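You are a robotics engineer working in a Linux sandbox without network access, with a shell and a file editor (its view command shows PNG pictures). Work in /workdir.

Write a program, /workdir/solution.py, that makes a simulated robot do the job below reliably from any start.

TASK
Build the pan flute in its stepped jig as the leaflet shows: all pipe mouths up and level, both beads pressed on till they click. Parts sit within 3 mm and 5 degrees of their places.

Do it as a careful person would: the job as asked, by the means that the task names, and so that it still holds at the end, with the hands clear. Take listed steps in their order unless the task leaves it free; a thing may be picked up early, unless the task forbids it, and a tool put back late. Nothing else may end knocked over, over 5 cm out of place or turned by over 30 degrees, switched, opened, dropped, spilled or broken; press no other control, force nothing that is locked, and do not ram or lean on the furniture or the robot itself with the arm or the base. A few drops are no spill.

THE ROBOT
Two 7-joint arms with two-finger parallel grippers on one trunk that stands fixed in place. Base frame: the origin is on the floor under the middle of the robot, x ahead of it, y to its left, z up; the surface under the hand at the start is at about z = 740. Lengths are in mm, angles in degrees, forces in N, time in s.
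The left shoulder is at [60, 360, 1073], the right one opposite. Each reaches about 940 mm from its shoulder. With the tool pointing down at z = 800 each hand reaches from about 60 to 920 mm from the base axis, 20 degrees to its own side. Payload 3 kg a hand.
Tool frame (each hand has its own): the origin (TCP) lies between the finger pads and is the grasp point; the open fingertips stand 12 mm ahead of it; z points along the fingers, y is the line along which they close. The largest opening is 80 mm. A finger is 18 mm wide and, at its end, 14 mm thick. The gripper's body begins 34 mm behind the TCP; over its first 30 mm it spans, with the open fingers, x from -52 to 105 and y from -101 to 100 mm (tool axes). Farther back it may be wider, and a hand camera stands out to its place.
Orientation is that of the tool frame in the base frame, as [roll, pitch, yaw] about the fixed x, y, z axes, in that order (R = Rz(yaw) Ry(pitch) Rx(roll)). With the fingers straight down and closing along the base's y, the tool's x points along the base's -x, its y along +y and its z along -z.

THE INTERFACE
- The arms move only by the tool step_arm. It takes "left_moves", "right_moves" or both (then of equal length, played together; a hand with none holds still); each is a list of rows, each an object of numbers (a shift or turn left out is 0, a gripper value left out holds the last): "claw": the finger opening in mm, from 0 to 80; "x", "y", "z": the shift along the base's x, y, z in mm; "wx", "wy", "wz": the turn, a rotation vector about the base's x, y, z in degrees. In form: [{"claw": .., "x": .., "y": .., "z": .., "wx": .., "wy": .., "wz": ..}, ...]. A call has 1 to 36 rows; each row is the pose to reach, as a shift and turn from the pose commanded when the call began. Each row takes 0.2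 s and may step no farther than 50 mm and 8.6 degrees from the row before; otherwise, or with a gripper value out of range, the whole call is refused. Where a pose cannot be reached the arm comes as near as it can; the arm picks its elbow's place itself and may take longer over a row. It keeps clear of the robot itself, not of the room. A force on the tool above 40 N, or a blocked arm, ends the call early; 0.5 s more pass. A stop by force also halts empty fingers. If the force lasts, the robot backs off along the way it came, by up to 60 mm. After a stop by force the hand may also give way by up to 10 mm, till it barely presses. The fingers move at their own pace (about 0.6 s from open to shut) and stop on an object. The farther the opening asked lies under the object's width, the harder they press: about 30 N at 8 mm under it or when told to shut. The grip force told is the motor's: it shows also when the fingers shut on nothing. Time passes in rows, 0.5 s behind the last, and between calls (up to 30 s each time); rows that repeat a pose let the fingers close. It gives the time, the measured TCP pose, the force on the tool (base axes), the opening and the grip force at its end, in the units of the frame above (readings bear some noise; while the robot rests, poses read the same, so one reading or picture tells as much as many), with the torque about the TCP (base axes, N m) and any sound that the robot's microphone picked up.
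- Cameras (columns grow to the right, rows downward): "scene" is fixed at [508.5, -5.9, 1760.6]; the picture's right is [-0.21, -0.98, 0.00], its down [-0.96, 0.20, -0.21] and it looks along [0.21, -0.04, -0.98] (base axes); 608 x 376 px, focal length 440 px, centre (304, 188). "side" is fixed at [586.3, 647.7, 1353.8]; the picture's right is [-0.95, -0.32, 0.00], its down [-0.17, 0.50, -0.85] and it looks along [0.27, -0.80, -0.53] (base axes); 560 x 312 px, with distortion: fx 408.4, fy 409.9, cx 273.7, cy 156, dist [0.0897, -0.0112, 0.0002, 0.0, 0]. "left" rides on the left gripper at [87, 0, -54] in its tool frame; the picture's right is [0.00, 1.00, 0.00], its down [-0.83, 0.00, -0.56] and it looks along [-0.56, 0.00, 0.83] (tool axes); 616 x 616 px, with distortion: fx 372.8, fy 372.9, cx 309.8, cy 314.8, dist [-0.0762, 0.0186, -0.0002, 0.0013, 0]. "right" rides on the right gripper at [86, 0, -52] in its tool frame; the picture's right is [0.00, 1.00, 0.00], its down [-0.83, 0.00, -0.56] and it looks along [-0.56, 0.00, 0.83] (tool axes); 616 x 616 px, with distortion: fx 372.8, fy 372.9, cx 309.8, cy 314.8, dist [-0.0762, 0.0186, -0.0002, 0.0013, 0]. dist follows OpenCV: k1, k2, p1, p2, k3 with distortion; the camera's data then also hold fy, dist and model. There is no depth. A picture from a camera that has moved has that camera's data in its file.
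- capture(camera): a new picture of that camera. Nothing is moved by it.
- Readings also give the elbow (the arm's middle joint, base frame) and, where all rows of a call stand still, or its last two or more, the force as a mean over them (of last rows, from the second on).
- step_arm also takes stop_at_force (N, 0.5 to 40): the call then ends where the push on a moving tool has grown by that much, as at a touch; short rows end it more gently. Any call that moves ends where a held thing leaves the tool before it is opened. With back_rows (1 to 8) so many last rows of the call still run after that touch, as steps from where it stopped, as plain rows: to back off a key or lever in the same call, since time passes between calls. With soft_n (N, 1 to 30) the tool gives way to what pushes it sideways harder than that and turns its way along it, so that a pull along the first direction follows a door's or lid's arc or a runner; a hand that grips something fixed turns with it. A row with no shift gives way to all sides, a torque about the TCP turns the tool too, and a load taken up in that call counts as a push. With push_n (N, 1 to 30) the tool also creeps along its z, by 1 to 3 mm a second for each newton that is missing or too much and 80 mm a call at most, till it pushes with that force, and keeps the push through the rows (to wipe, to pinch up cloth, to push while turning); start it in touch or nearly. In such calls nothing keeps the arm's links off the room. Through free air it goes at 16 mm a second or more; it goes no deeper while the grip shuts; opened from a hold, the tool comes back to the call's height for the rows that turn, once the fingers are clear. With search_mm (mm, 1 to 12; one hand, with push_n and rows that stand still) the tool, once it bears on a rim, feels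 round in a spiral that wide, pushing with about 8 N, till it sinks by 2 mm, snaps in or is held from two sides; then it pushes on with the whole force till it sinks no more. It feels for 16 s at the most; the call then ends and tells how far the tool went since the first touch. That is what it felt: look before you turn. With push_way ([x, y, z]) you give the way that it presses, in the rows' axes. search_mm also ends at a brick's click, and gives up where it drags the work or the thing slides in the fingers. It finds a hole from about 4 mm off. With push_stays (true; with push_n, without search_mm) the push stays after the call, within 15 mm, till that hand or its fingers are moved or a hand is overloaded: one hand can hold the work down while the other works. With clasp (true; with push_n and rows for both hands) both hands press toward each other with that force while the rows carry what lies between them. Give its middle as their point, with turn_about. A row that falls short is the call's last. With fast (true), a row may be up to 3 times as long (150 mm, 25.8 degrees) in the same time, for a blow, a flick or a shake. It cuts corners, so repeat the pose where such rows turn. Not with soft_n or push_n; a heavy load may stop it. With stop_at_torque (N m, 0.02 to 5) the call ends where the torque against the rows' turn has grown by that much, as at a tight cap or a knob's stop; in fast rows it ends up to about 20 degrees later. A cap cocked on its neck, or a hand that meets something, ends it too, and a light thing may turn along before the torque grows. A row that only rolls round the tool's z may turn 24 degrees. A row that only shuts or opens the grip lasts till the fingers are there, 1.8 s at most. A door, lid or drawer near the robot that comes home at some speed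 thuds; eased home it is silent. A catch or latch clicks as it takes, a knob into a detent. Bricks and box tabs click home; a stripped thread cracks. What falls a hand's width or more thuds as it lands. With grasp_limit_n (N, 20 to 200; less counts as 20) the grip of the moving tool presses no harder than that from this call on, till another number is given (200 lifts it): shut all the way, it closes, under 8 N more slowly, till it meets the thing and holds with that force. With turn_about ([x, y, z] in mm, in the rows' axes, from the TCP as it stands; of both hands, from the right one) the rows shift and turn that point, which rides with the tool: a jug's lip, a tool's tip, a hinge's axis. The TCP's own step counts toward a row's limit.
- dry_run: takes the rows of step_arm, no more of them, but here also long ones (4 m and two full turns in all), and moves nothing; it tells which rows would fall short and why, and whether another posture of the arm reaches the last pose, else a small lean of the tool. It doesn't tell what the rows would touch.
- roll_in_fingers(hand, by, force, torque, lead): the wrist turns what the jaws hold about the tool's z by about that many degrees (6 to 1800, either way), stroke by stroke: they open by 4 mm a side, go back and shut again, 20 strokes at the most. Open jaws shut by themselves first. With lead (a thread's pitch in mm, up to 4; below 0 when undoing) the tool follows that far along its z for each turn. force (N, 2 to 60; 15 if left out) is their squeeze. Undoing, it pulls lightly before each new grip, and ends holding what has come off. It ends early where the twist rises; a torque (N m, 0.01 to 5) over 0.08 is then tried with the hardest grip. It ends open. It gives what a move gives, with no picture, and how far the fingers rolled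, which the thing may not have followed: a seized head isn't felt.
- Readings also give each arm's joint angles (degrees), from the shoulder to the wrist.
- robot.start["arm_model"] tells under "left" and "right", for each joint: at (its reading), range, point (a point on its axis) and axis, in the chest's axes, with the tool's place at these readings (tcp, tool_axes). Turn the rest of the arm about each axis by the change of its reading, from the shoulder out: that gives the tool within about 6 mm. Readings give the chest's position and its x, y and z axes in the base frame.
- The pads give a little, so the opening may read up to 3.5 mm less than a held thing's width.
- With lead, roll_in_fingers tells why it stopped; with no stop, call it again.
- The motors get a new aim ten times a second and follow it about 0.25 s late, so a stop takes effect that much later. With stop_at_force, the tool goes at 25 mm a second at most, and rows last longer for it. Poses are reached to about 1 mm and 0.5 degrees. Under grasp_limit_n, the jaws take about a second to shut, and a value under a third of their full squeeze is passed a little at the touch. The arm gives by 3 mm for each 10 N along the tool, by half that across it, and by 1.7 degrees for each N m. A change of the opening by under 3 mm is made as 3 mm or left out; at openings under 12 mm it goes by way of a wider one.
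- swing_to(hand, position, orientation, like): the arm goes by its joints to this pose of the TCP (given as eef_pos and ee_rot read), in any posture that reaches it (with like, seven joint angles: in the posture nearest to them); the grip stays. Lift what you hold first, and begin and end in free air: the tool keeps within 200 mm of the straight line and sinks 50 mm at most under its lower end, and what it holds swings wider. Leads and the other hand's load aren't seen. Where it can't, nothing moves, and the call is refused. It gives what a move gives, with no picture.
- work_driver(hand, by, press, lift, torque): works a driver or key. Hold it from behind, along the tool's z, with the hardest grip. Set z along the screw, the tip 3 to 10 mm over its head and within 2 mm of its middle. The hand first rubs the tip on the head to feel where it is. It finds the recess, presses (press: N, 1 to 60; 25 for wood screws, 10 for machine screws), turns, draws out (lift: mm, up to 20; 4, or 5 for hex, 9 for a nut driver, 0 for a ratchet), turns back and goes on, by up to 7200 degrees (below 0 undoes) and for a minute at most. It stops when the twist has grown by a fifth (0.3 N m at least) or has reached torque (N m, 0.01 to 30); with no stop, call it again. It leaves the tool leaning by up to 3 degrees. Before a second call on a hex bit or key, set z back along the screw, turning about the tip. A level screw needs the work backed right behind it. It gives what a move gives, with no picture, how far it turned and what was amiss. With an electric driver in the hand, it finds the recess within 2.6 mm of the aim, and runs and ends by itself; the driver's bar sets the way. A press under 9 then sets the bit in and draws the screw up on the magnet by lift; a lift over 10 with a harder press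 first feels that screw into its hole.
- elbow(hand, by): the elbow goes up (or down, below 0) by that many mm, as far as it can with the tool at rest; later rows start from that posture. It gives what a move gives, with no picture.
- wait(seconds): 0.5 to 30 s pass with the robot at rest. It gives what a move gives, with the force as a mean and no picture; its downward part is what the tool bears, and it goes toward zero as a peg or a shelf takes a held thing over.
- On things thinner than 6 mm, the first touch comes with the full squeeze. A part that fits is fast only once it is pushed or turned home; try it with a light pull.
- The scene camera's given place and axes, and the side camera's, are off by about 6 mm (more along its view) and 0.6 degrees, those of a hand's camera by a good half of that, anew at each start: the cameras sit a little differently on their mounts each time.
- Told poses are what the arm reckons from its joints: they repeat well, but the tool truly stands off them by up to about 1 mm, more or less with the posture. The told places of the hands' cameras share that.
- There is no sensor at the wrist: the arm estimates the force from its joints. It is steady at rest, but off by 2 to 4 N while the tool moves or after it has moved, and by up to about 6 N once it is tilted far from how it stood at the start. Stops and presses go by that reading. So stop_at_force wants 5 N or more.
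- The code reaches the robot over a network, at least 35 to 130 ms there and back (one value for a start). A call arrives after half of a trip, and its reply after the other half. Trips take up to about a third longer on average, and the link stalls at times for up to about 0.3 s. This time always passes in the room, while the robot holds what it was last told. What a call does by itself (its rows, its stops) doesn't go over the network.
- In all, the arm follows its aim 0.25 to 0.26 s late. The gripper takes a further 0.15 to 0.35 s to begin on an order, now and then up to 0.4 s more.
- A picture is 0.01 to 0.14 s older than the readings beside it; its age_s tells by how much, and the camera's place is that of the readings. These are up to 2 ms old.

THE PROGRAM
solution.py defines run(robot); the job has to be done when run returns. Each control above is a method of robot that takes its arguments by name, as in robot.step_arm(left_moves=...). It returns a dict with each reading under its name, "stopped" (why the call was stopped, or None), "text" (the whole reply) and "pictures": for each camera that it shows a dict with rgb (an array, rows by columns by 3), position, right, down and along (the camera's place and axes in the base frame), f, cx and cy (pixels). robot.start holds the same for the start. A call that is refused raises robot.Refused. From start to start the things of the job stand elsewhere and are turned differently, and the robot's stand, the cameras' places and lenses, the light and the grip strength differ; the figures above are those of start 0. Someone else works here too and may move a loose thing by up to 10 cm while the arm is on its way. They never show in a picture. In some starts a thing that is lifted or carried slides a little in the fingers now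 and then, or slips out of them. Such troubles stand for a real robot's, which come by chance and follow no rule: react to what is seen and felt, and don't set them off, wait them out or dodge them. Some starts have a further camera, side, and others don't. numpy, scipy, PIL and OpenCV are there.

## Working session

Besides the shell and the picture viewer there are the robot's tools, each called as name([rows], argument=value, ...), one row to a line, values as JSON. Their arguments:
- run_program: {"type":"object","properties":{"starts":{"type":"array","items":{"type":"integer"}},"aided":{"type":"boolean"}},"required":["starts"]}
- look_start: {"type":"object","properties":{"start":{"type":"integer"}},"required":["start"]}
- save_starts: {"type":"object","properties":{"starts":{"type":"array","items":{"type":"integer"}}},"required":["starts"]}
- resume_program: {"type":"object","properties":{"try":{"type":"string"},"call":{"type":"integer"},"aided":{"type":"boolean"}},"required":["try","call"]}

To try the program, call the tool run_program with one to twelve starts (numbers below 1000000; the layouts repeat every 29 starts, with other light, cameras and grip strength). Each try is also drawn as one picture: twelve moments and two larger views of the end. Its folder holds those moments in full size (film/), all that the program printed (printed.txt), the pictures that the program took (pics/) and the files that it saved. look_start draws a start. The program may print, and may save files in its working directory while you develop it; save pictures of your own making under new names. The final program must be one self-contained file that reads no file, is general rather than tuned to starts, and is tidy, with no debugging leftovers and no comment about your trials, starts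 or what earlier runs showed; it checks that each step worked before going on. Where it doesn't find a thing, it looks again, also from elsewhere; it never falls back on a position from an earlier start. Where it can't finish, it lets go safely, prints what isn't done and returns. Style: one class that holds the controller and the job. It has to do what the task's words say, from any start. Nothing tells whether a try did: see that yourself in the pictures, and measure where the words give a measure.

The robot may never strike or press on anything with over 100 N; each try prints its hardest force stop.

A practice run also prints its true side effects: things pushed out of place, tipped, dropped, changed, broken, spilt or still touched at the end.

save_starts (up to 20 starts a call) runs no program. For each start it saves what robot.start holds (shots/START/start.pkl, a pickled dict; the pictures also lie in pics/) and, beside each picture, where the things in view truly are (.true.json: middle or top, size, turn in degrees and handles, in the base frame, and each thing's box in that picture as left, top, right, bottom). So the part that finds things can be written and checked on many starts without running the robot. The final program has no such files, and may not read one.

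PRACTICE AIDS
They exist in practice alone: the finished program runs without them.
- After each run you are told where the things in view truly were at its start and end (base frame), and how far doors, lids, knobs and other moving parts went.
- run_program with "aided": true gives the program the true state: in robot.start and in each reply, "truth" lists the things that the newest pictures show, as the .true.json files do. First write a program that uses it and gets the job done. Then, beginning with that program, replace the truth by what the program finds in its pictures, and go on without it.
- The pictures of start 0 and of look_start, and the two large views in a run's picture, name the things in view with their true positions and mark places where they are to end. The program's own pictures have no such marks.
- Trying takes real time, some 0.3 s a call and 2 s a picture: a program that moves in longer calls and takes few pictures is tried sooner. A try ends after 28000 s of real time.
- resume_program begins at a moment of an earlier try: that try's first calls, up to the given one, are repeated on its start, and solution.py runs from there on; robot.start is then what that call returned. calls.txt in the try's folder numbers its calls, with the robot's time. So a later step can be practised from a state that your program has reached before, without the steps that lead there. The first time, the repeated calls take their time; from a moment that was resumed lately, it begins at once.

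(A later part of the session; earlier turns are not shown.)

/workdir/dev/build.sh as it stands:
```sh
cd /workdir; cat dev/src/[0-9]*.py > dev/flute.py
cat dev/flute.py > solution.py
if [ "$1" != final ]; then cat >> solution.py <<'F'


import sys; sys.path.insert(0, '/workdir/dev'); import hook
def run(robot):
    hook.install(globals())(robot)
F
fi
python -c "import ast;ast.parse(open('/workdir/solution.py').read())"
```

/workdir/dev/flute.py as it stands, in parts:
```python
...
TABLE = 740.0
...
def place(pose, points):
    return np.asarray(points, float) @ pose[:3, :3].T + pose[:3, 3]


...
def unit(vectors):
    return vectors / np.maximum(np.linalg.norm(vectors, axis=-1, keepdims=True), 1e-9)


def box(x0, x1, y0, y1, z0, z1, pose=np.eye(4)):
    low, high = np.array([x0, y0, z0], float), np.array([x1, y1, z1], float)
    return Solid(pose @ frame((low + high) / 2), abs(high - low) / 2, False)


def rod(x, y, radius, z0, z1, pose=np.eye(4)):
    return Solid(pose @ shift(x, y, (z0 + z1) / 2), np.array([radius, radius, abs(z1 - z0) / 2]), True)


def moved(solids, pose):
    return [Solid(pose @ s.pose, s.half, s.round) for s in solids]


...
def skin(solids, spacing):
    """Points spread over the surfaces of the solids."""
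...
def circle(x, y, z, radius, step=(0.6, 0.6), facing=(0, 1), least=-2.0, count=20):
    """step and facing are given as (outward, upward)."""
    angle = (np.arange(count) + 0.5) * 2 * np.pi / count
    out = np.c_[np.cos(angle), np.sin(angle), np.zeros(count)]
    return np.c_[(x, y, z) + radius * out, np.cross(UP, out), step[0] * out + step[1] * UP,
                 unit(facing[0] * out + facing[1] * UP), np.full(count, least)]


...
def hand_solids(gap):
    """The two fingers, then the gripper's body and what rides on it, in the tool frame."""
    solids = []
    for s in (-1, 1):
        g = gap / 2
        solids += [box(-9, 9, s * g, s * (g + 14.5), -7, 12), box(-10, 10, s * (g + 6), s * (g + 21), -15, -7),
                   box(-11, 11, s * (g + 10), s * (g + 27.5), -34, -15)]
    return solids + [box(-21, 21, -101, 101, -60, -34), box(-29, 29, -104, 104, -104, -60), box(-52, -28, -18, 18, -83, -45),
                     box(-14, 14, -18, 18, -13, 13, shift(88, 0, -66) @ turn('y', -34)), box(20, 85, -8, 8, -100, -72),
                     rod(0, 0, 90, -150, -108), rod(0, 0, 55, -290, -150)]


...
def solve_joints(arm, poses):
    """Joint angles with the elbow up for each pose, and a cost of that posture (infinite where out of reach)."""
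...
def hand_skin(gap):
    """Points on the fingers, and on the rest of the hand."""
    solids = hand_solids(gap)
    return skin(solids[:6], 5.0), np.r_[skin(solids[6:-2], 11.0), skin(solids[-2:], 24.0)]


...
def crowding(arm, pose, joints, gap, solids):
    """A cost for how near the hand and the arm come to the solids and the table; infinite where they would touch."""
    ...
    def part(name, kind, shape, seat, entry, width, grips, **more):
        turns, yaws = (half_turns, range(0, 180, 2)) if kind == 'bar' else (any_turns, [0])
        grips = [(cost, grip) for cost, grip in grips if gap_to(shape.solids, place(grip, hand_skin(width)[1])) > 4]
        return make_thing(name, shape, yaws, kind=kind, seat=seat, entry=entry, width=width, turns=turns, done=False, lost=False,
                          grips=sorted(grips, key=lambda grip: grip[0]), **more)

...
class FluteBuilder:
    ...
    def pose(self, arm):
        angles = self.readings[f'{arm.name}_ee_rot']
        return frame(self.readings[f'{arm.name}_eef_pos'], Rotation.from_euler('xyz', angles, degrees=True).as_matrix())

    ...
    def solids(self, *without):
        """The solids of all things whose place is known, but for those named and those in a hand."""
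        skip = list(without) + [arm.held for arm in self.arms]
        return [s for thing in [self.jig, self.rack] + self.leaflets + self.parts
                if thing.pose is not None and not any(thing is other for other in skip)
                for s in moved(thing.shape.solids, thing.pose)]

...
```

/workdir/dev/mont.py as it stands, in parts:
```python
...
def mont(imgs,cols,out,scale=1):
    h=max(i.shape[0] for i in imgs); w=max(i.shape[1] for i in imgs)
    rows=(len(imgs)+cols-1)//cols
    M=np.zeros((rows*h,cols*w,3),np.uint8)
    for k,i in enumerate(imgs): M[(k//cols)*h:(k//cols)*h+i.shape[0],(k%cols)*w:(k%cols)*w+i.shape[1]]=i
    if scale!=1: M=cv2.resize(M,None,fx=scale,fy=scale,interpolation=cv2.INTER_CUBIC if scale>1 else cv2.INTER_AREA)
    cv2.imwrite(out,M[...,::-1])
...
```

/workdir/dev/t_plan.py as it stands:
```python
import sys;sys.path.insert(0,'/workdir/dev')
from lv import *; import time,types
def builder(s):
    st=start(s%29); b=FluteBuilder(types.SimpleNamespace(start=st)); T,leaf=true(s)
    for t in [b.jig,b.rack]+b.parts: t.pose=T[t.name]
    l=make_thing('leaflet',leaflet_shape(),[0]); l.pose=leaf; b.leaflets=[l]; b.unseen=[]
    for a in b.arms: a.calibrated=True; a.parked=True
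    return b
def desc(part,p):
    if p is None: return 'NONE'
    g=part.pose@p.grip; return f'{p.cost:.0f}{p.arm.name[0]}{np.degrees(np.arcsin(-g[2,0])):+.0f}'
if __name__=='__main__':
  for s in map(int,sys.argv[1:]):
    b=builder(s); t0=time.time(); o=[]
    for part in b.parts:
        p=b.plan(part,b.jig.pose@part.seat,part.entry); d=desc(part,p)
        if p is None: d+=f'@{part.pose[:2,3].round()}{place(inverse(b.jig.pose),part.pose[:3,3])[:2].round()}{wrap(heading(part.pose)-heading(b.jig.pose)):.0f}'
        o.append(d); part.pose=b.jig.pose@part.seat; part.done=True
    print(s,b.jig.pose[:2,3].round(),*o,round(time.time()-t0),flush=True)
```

View /workdir/v/m.png

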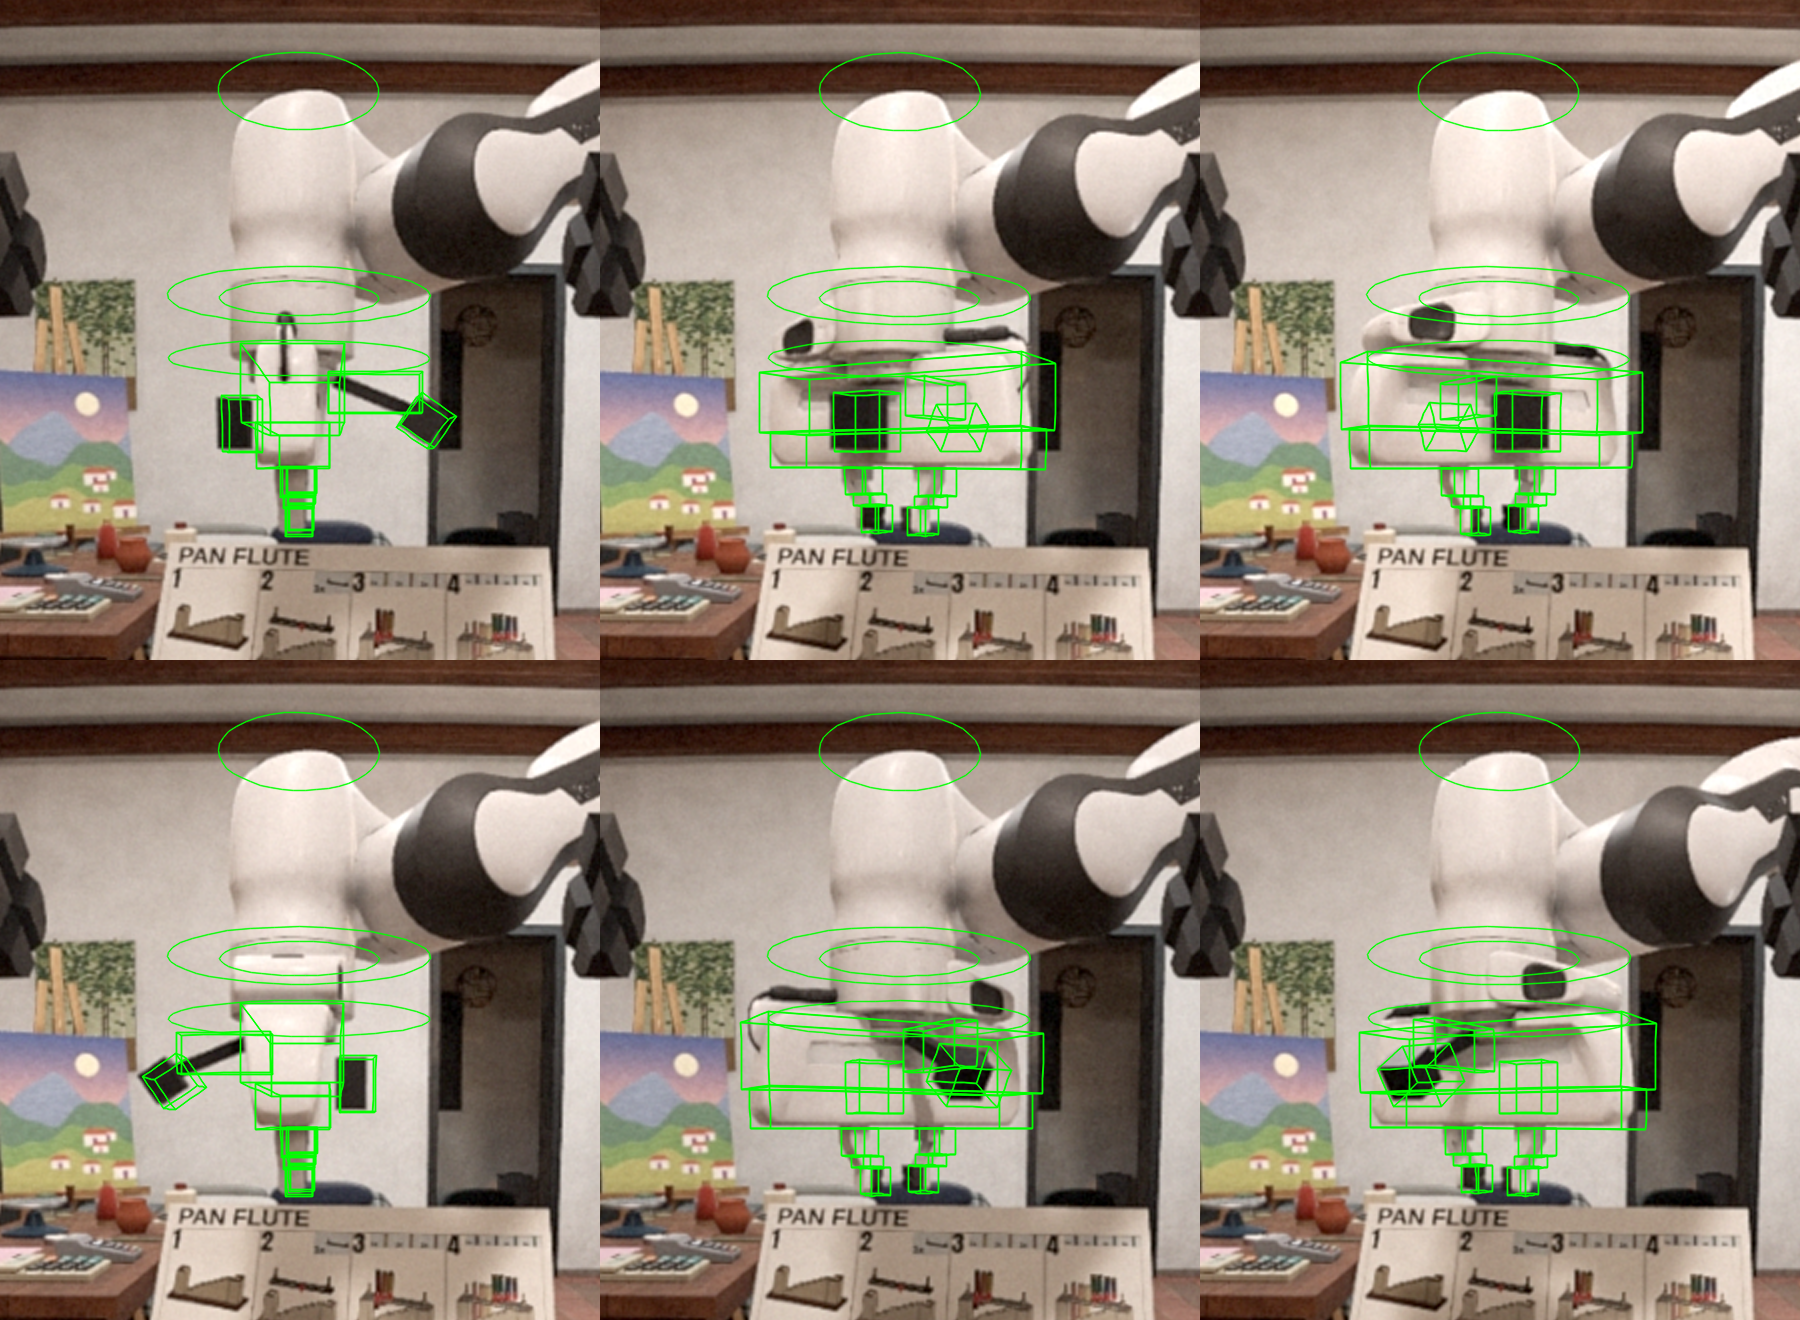

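```bash
cd /workdir; python - <<'E'
import sys; sys.path.insert(0,'dev'); from ed import *
sub('20',"rod(0, 0, 90, -150, -108), rod(0, 0, 55, -290, -150)]","box(-38, 38, -100, 100, -150, -104), rod(0, 0, 47, -290, -104)]")
sub('50',"np.r_[skin(solids[6:-2], 11.0), skin(solids[-2:], 24.0)]","np.r_[skin(solids[6:-2], 11.0), skin(solids[-2:], 16.0)]")
E
sh dev/build.sh; (python dev/t_plan.py 3 4 5 8 12 > /tmp/a.txt &  python dev/t_plan.py 0 14 19 22 25 27 > /tmp/b.txt; wait); sort -n /tmp/a.txt /tmp/b.txt | sed 's/\. /,/g; s/\.\]/]/g; s/, */,/g'
cat > dev/t_top.py <<'E'
from t_plan import *; from mont import mont
def top(b,title,extra=()):
    im=np.full((600,600,3),255,np.uint8); c=b.jig.pose[:2,3]
    px=lambda p:(np.c_[300-(p[:,1]-c[1])*.75,300-(p[:,0]-c[0])*.75]).astype(np.int32)
    for t,col in [(b.leaflets[0],(200,200,200)),(b.jig,(120,80,30)),(b.rack,(120,80,30))]+[(p,(255,0,0)) for p in b.parts]:
        for s in moved(t.shape.solids,t.pose): cv2.polylines(im,[cv2.convexHull(px(skin([s],8)))],True,col,1)
    for s in extra: cv2.polylines(im,[cv2.convexHull(px(skin([s],8)))],True,(0,150,0),1)
    for a in b.arms: cv2.circle(im,tuple(px(a.points[:1])[0].tolist()),int(798*.75),(0,0,255),1)
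    cv2.putText(im,title,(5,20),0,.7,(0,0,0),2); return im
if __name__=='__main__': mont([top(builder(int(s)),s) for s in sys.argv[1:]],4,'/workdir/v/m.png',.75)
E
python dev/t_top.py 3 4 5 8 12 14 19 22 25 27 0
```

```text
0 [765,-85] 2r-0 2l+10 2r-0 4r-30 2r-0 3r+10 2r-0 3r+20 2r-0 17l-40 2r-0 9
3 [765,-35] 1r-0 2l-0 2r+10 3l+10 2r+10 4l+10 2r+10 4r+30 4r-0 NONE@[816,98][-133,51]1 NONE@[837,-61][26,72]99 8
4 [515,-65] NONE@[359,-63][156,-2]87 1r-0 2r-0 2r-0 2l-0 2r-0 2r-0 2r-0 2l-0 2r-0 2l-0 2
5 [515,-65] NONE@[493,50][  22,-115]-13 1r-0 2r-0 2r-0 2l-0 2r-0 2r-0 2r-0 2r-0 2r-0 5l-20 4
8 [765,-85] NONE@[847,-71][-14,82]-167 4r+30 3r+10 4r-30 2r-0 3r+20 2r-0 3r+20 3r-0 5r+20 2r-0 13
12 [815,-35] 5r+20 3l+20 6l+30 7l+30 5r+20 11r-40 4r+20 10r-40 6r-20 NONE@[890,74][-109,75]62 3r+10 14
14 [515,-65] 1r-0 1r-0 2r-0 2r-0 2l-0 2r-0 2r-0 2r-0 2r-0 6l-10 2r-0 3
19 [765,-85] 1r-0 2l+10 2r-0 4r-30 2r-0 3r+10 2r-0 3r+20 2r-0 NONE@[831,-67][-18,66]-10 2r-0 9
22 [565,-15] 1r-0 1r-0 2l-0 2r+10 2l-0 2l-0 2l-0 2l+10 2l-0 NONE@[865,-14][-300,-1]-166 NONE@[ 614,-121][-49,106]-86 3
25 [515,-65] 1r-0 1r-0 2r-0 2r-0 2l-0 2r-0 2r-0 2r-0 2r-0 2l-0 NONE@[ 412,-130][103,65]88 2
27 [ 765,-185] 1r-0 2r+10 2r-0 2r+10 2r-0 2r-0 2r-0 2r-0 2r-0 NONE@[ 851,-159][-26,86]170 2r-0 10
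```

View /workdir/v/m.png

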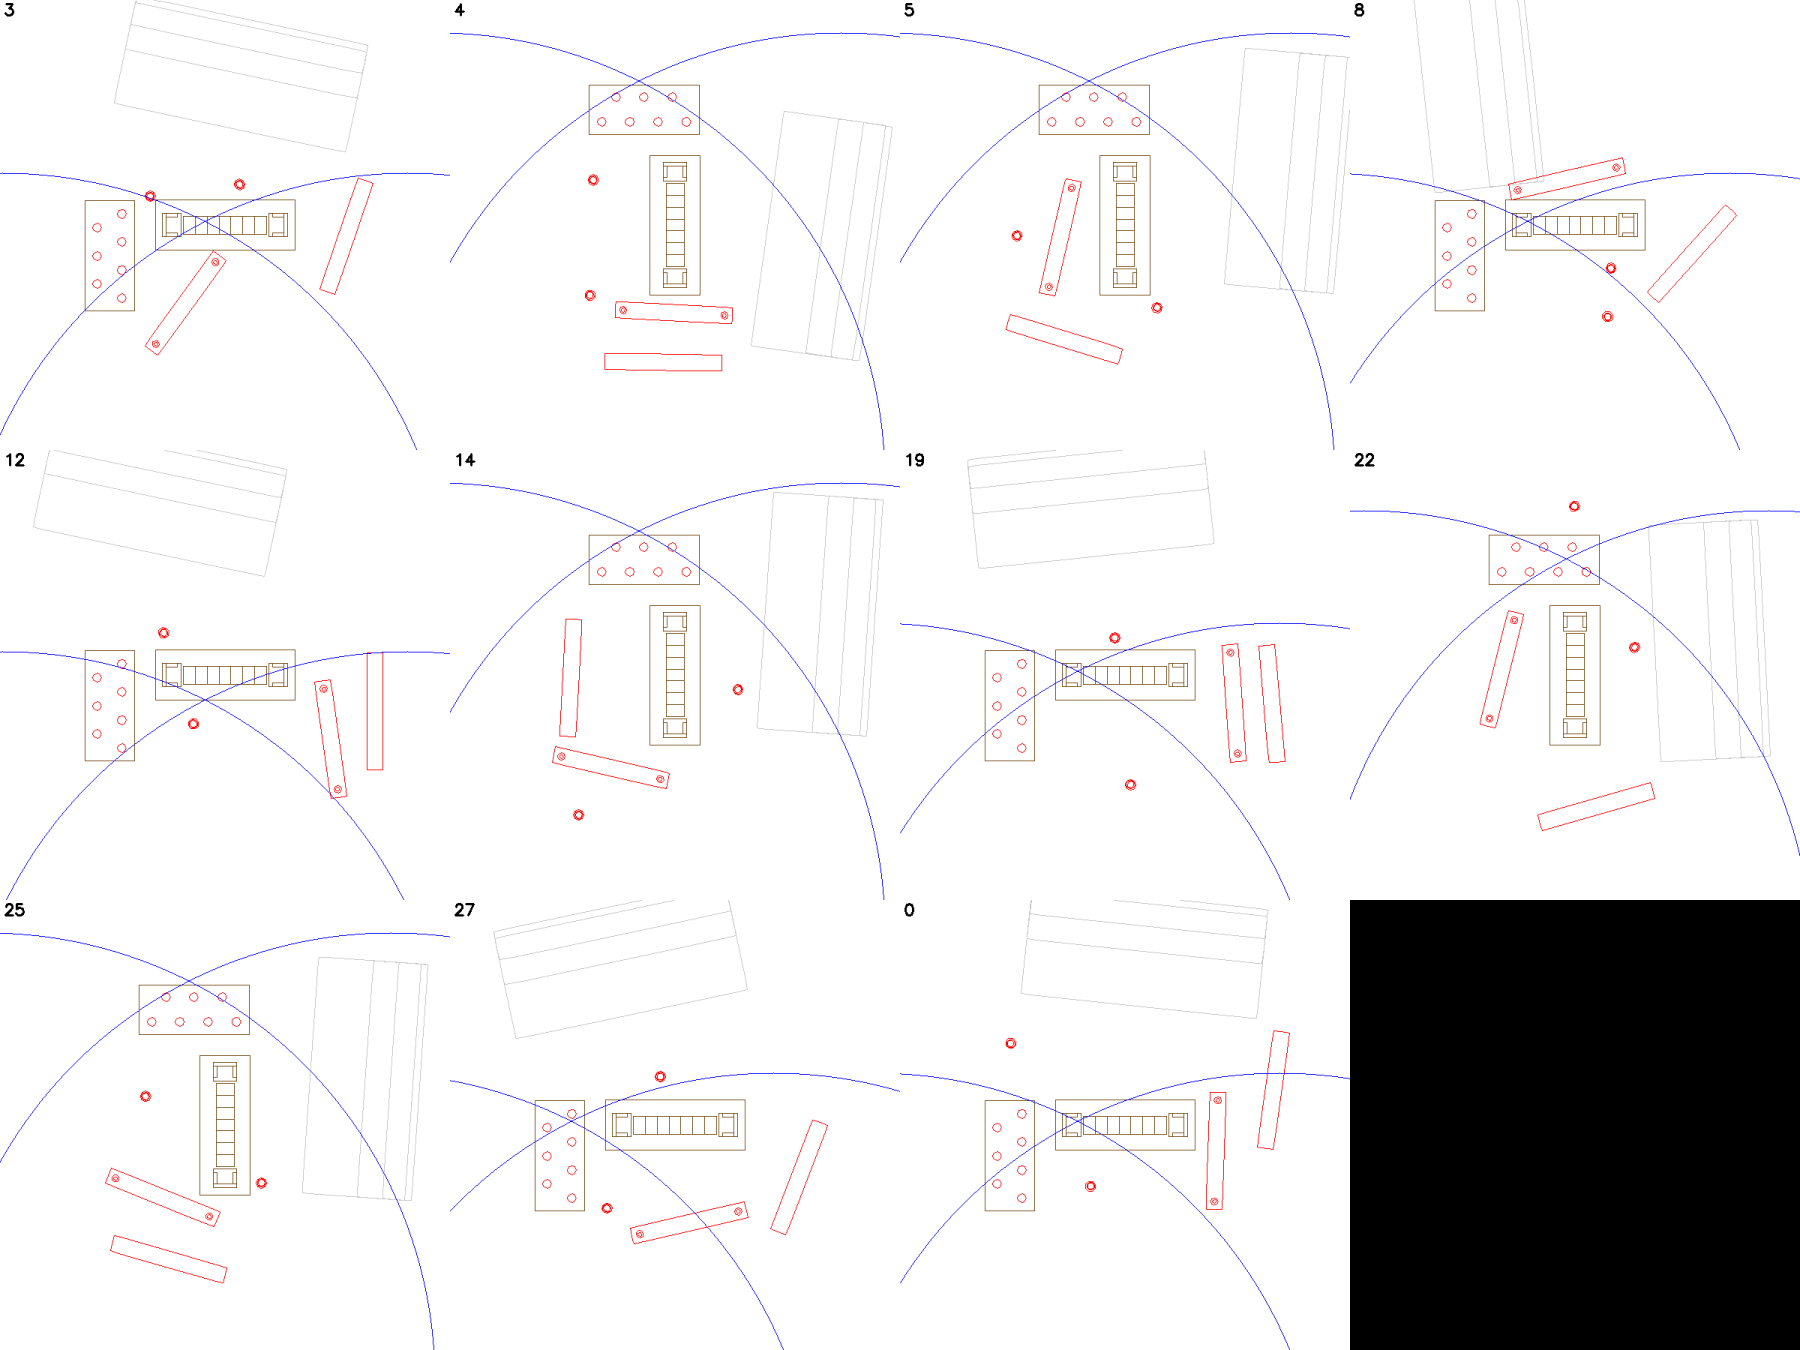

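```bash
cd /workdir; cat > dev/t_dense.py <<'E'
from t_plan import *
def hmap(solids,c,R=330,cell=1.5):
    n=int(2*R/cell); H=np.full((n,n),TABLE,np.float32); p=skin(solids,1.2 if 0 else 1.4); ij=((p[:,:2]-c+R)/cell).astype(int); ok=((ij>=0)&(ij<n)).all(1)
    np.maximum.at(H,tuple(ij[ok].T),p[ok,2]); return H,lambda Hm,q:Hm[tuple(np.clip(((q[...,:2]-c+R)/cell).astype(int),0,n-1).transpose(2,0,1))]
def dense(b,part,N=150000,gap=26,hi=7,rl=15):
    rng=np.random.default_rng(0); c=part.pose[:2,3]
    sol=[s for s in b.solids(part) if s.half.max()<140]; leaf=moved(b.leaflets[0].shape.solids[:1],b.leaflets[0].pose)
    H,get=hmap(sol,c); 
    p=place(leaf[0].pose,[(x,-20,z) for x in np.arange(-210,210,1.2) for z in np.arange(-151,152,2)]); ij=((p[:,:2]-c+330)/1.5).astype(int); ok=((ij>=0)&(ij<len(H))).all(1); np.maximum.at(H,tuple(ij[ok].T),p[ok,2])
    H=cv2.dilate(H,np.ones((3,3)))
    yaw,tilt,roll,dx,up=rng.uniform(-180,180,N),rng.uniform(-55,38,N),rng.uniform(-rl,rl,N),rng.uniform(-5,5,N),rng.uniform(0,hi,N)
    A=Rotation.from_euler('ZXY',np.c_[yaw,roll,-tilt],degrees=True).as_matrix()@np.diag([-1.,1,-1])
    tips=np.array([(x,y,12) for x in(-9,9) for y in(-gap/2-14.5,gap/2+14.5)]); low=-(A[:,2]@tips.T).min(1)
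    P=np.tile(np.eye(4),(N,1,1)); P[:,:3,:3]=A; P[:,2,3]=TABLE+2+low+up
    fx=unit(A[:,:,0]*(1,1,0)); P[:,:2,3]=c-A[:,:2,2]*8+fx[:,:2]*dx[:,None]
    f,body=hand_skin(gap); ok=np.arange(N)
    for pts,m in((body[::23],2),(f[::7],0),(body,2),(f,0)):
        keep=[]
        for k in range(0,len(ok),2000):
            o=ok[k:k+2000]; q=pts@A[o].transpose(0,2,1)+P[o,None,:3,3]; keep.append(o[(q[...,2]>get(H,q)+m).all(1)])
        ok=np.concatenate(keep)
        if not len(ok): return 'no room'
    cost=abs(tilt)/30+(roll/7)**2+(dx/4)**2+(up/3)**2; out=[]
    for arm in b.arms:
        w=P[ok,:3,3]-210*A[ok,:,2]; o=ok[np.linalg.norm(w-arm.points[0],axis=1)<830]; o=o[np.argsort(cost[o])][:2500]
        if not len(o): continue
        j,cs=solve_joints(arm,P[o]); good=np.where(np.isfinite(cs))[0]
        for g in good[:60]:
            if np.isfinite(crowding(arm,P[o[g]],j[g],gap,b.solids(part))):
                k=o[g]; out.append(f'{arm.name[0]} n={len(good)} c={cost[k]:.1f} yaw{yaw[k]:.0f} t{tilt[k]:.0f} r{roll[k]:.0f} dx{dx[k]:.0f} up{up[k]:.0f} q4={j[g,3]:.0f}'); break
    return out or f'no reach ({len(ok)})'
if __name__=='__main__':
  for a in sys.argv[1:]:
    s,k=map(int,a.split(':')); b=builder(s); part=b.parts[9+k]
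    print(a,'early',dense(b,part),flush=True)
    for p in b.parts[:9]: p.pose=b.jig.pose@p.seat
    print(a,'late ',dense(b,part),flush=True)
E
(python dev/t_dense.py 3:0 3:1 12:0 19:0 0:0 > /tmp/a.txt 2>&1 &  python dev/t_dense.py 22:0 22:1 25:1 27:0 > /tmp/b.txt 2>&1; wait); cat /tmp/a.txt /tmp/b.txt
```

```text
3:0 early no reach (1725)
3:0 late  ['l n=537 c=1.7 yaw90 t-24 r5 dx-2 up1 q4=38']
3:1 early no reach (14227)
3:1 late  no reach (5702)
12:0 early no reach (21168)
12:0 late  no reach (26917)
19:0 early no reach (21574)
19:0 late  no reach (11774)
0:0 early no reach (84074)
0:0 late  ['l n=322 c=1.3 yaw158 t-37 r-0 dx-1 up0 q4=41']
22:0 early no reach (46827)
22:0 late  ['r n=34 c=3.0 yaw40 t28 r-0 dx4 up3 q4=35']
22:1 early ['l n=1908 c=0.1 yaw-79 t0 r-1 dx-0 up1 q4=76', 'r n=2148 c=0.1 yaw-79 t0 r-1 dx-0 up1 q4=112']
22:1 late  no reach (1222)
25:1 early ['l n=2086 c=0.9 yaw-73 t-25 r2 dx-0 up0 q4=89', 'r n=1741 c=0.9 yaw-73 t-25 r2 dx-0 up0 q4=144']
25:1 late  ['l n=1173 c=1.4 yaw-69 t-26 r5 dx-1 up1 q4=88', 'r n=1545 c=1.3 yaw64 t24 r5 dx0 up0 q4=156']
27:0 early ['r n=849 c=0.4 yaw-176 t-6 r1 dx-0 up1 q4=36']
27:0 late  no reach (20366)
```

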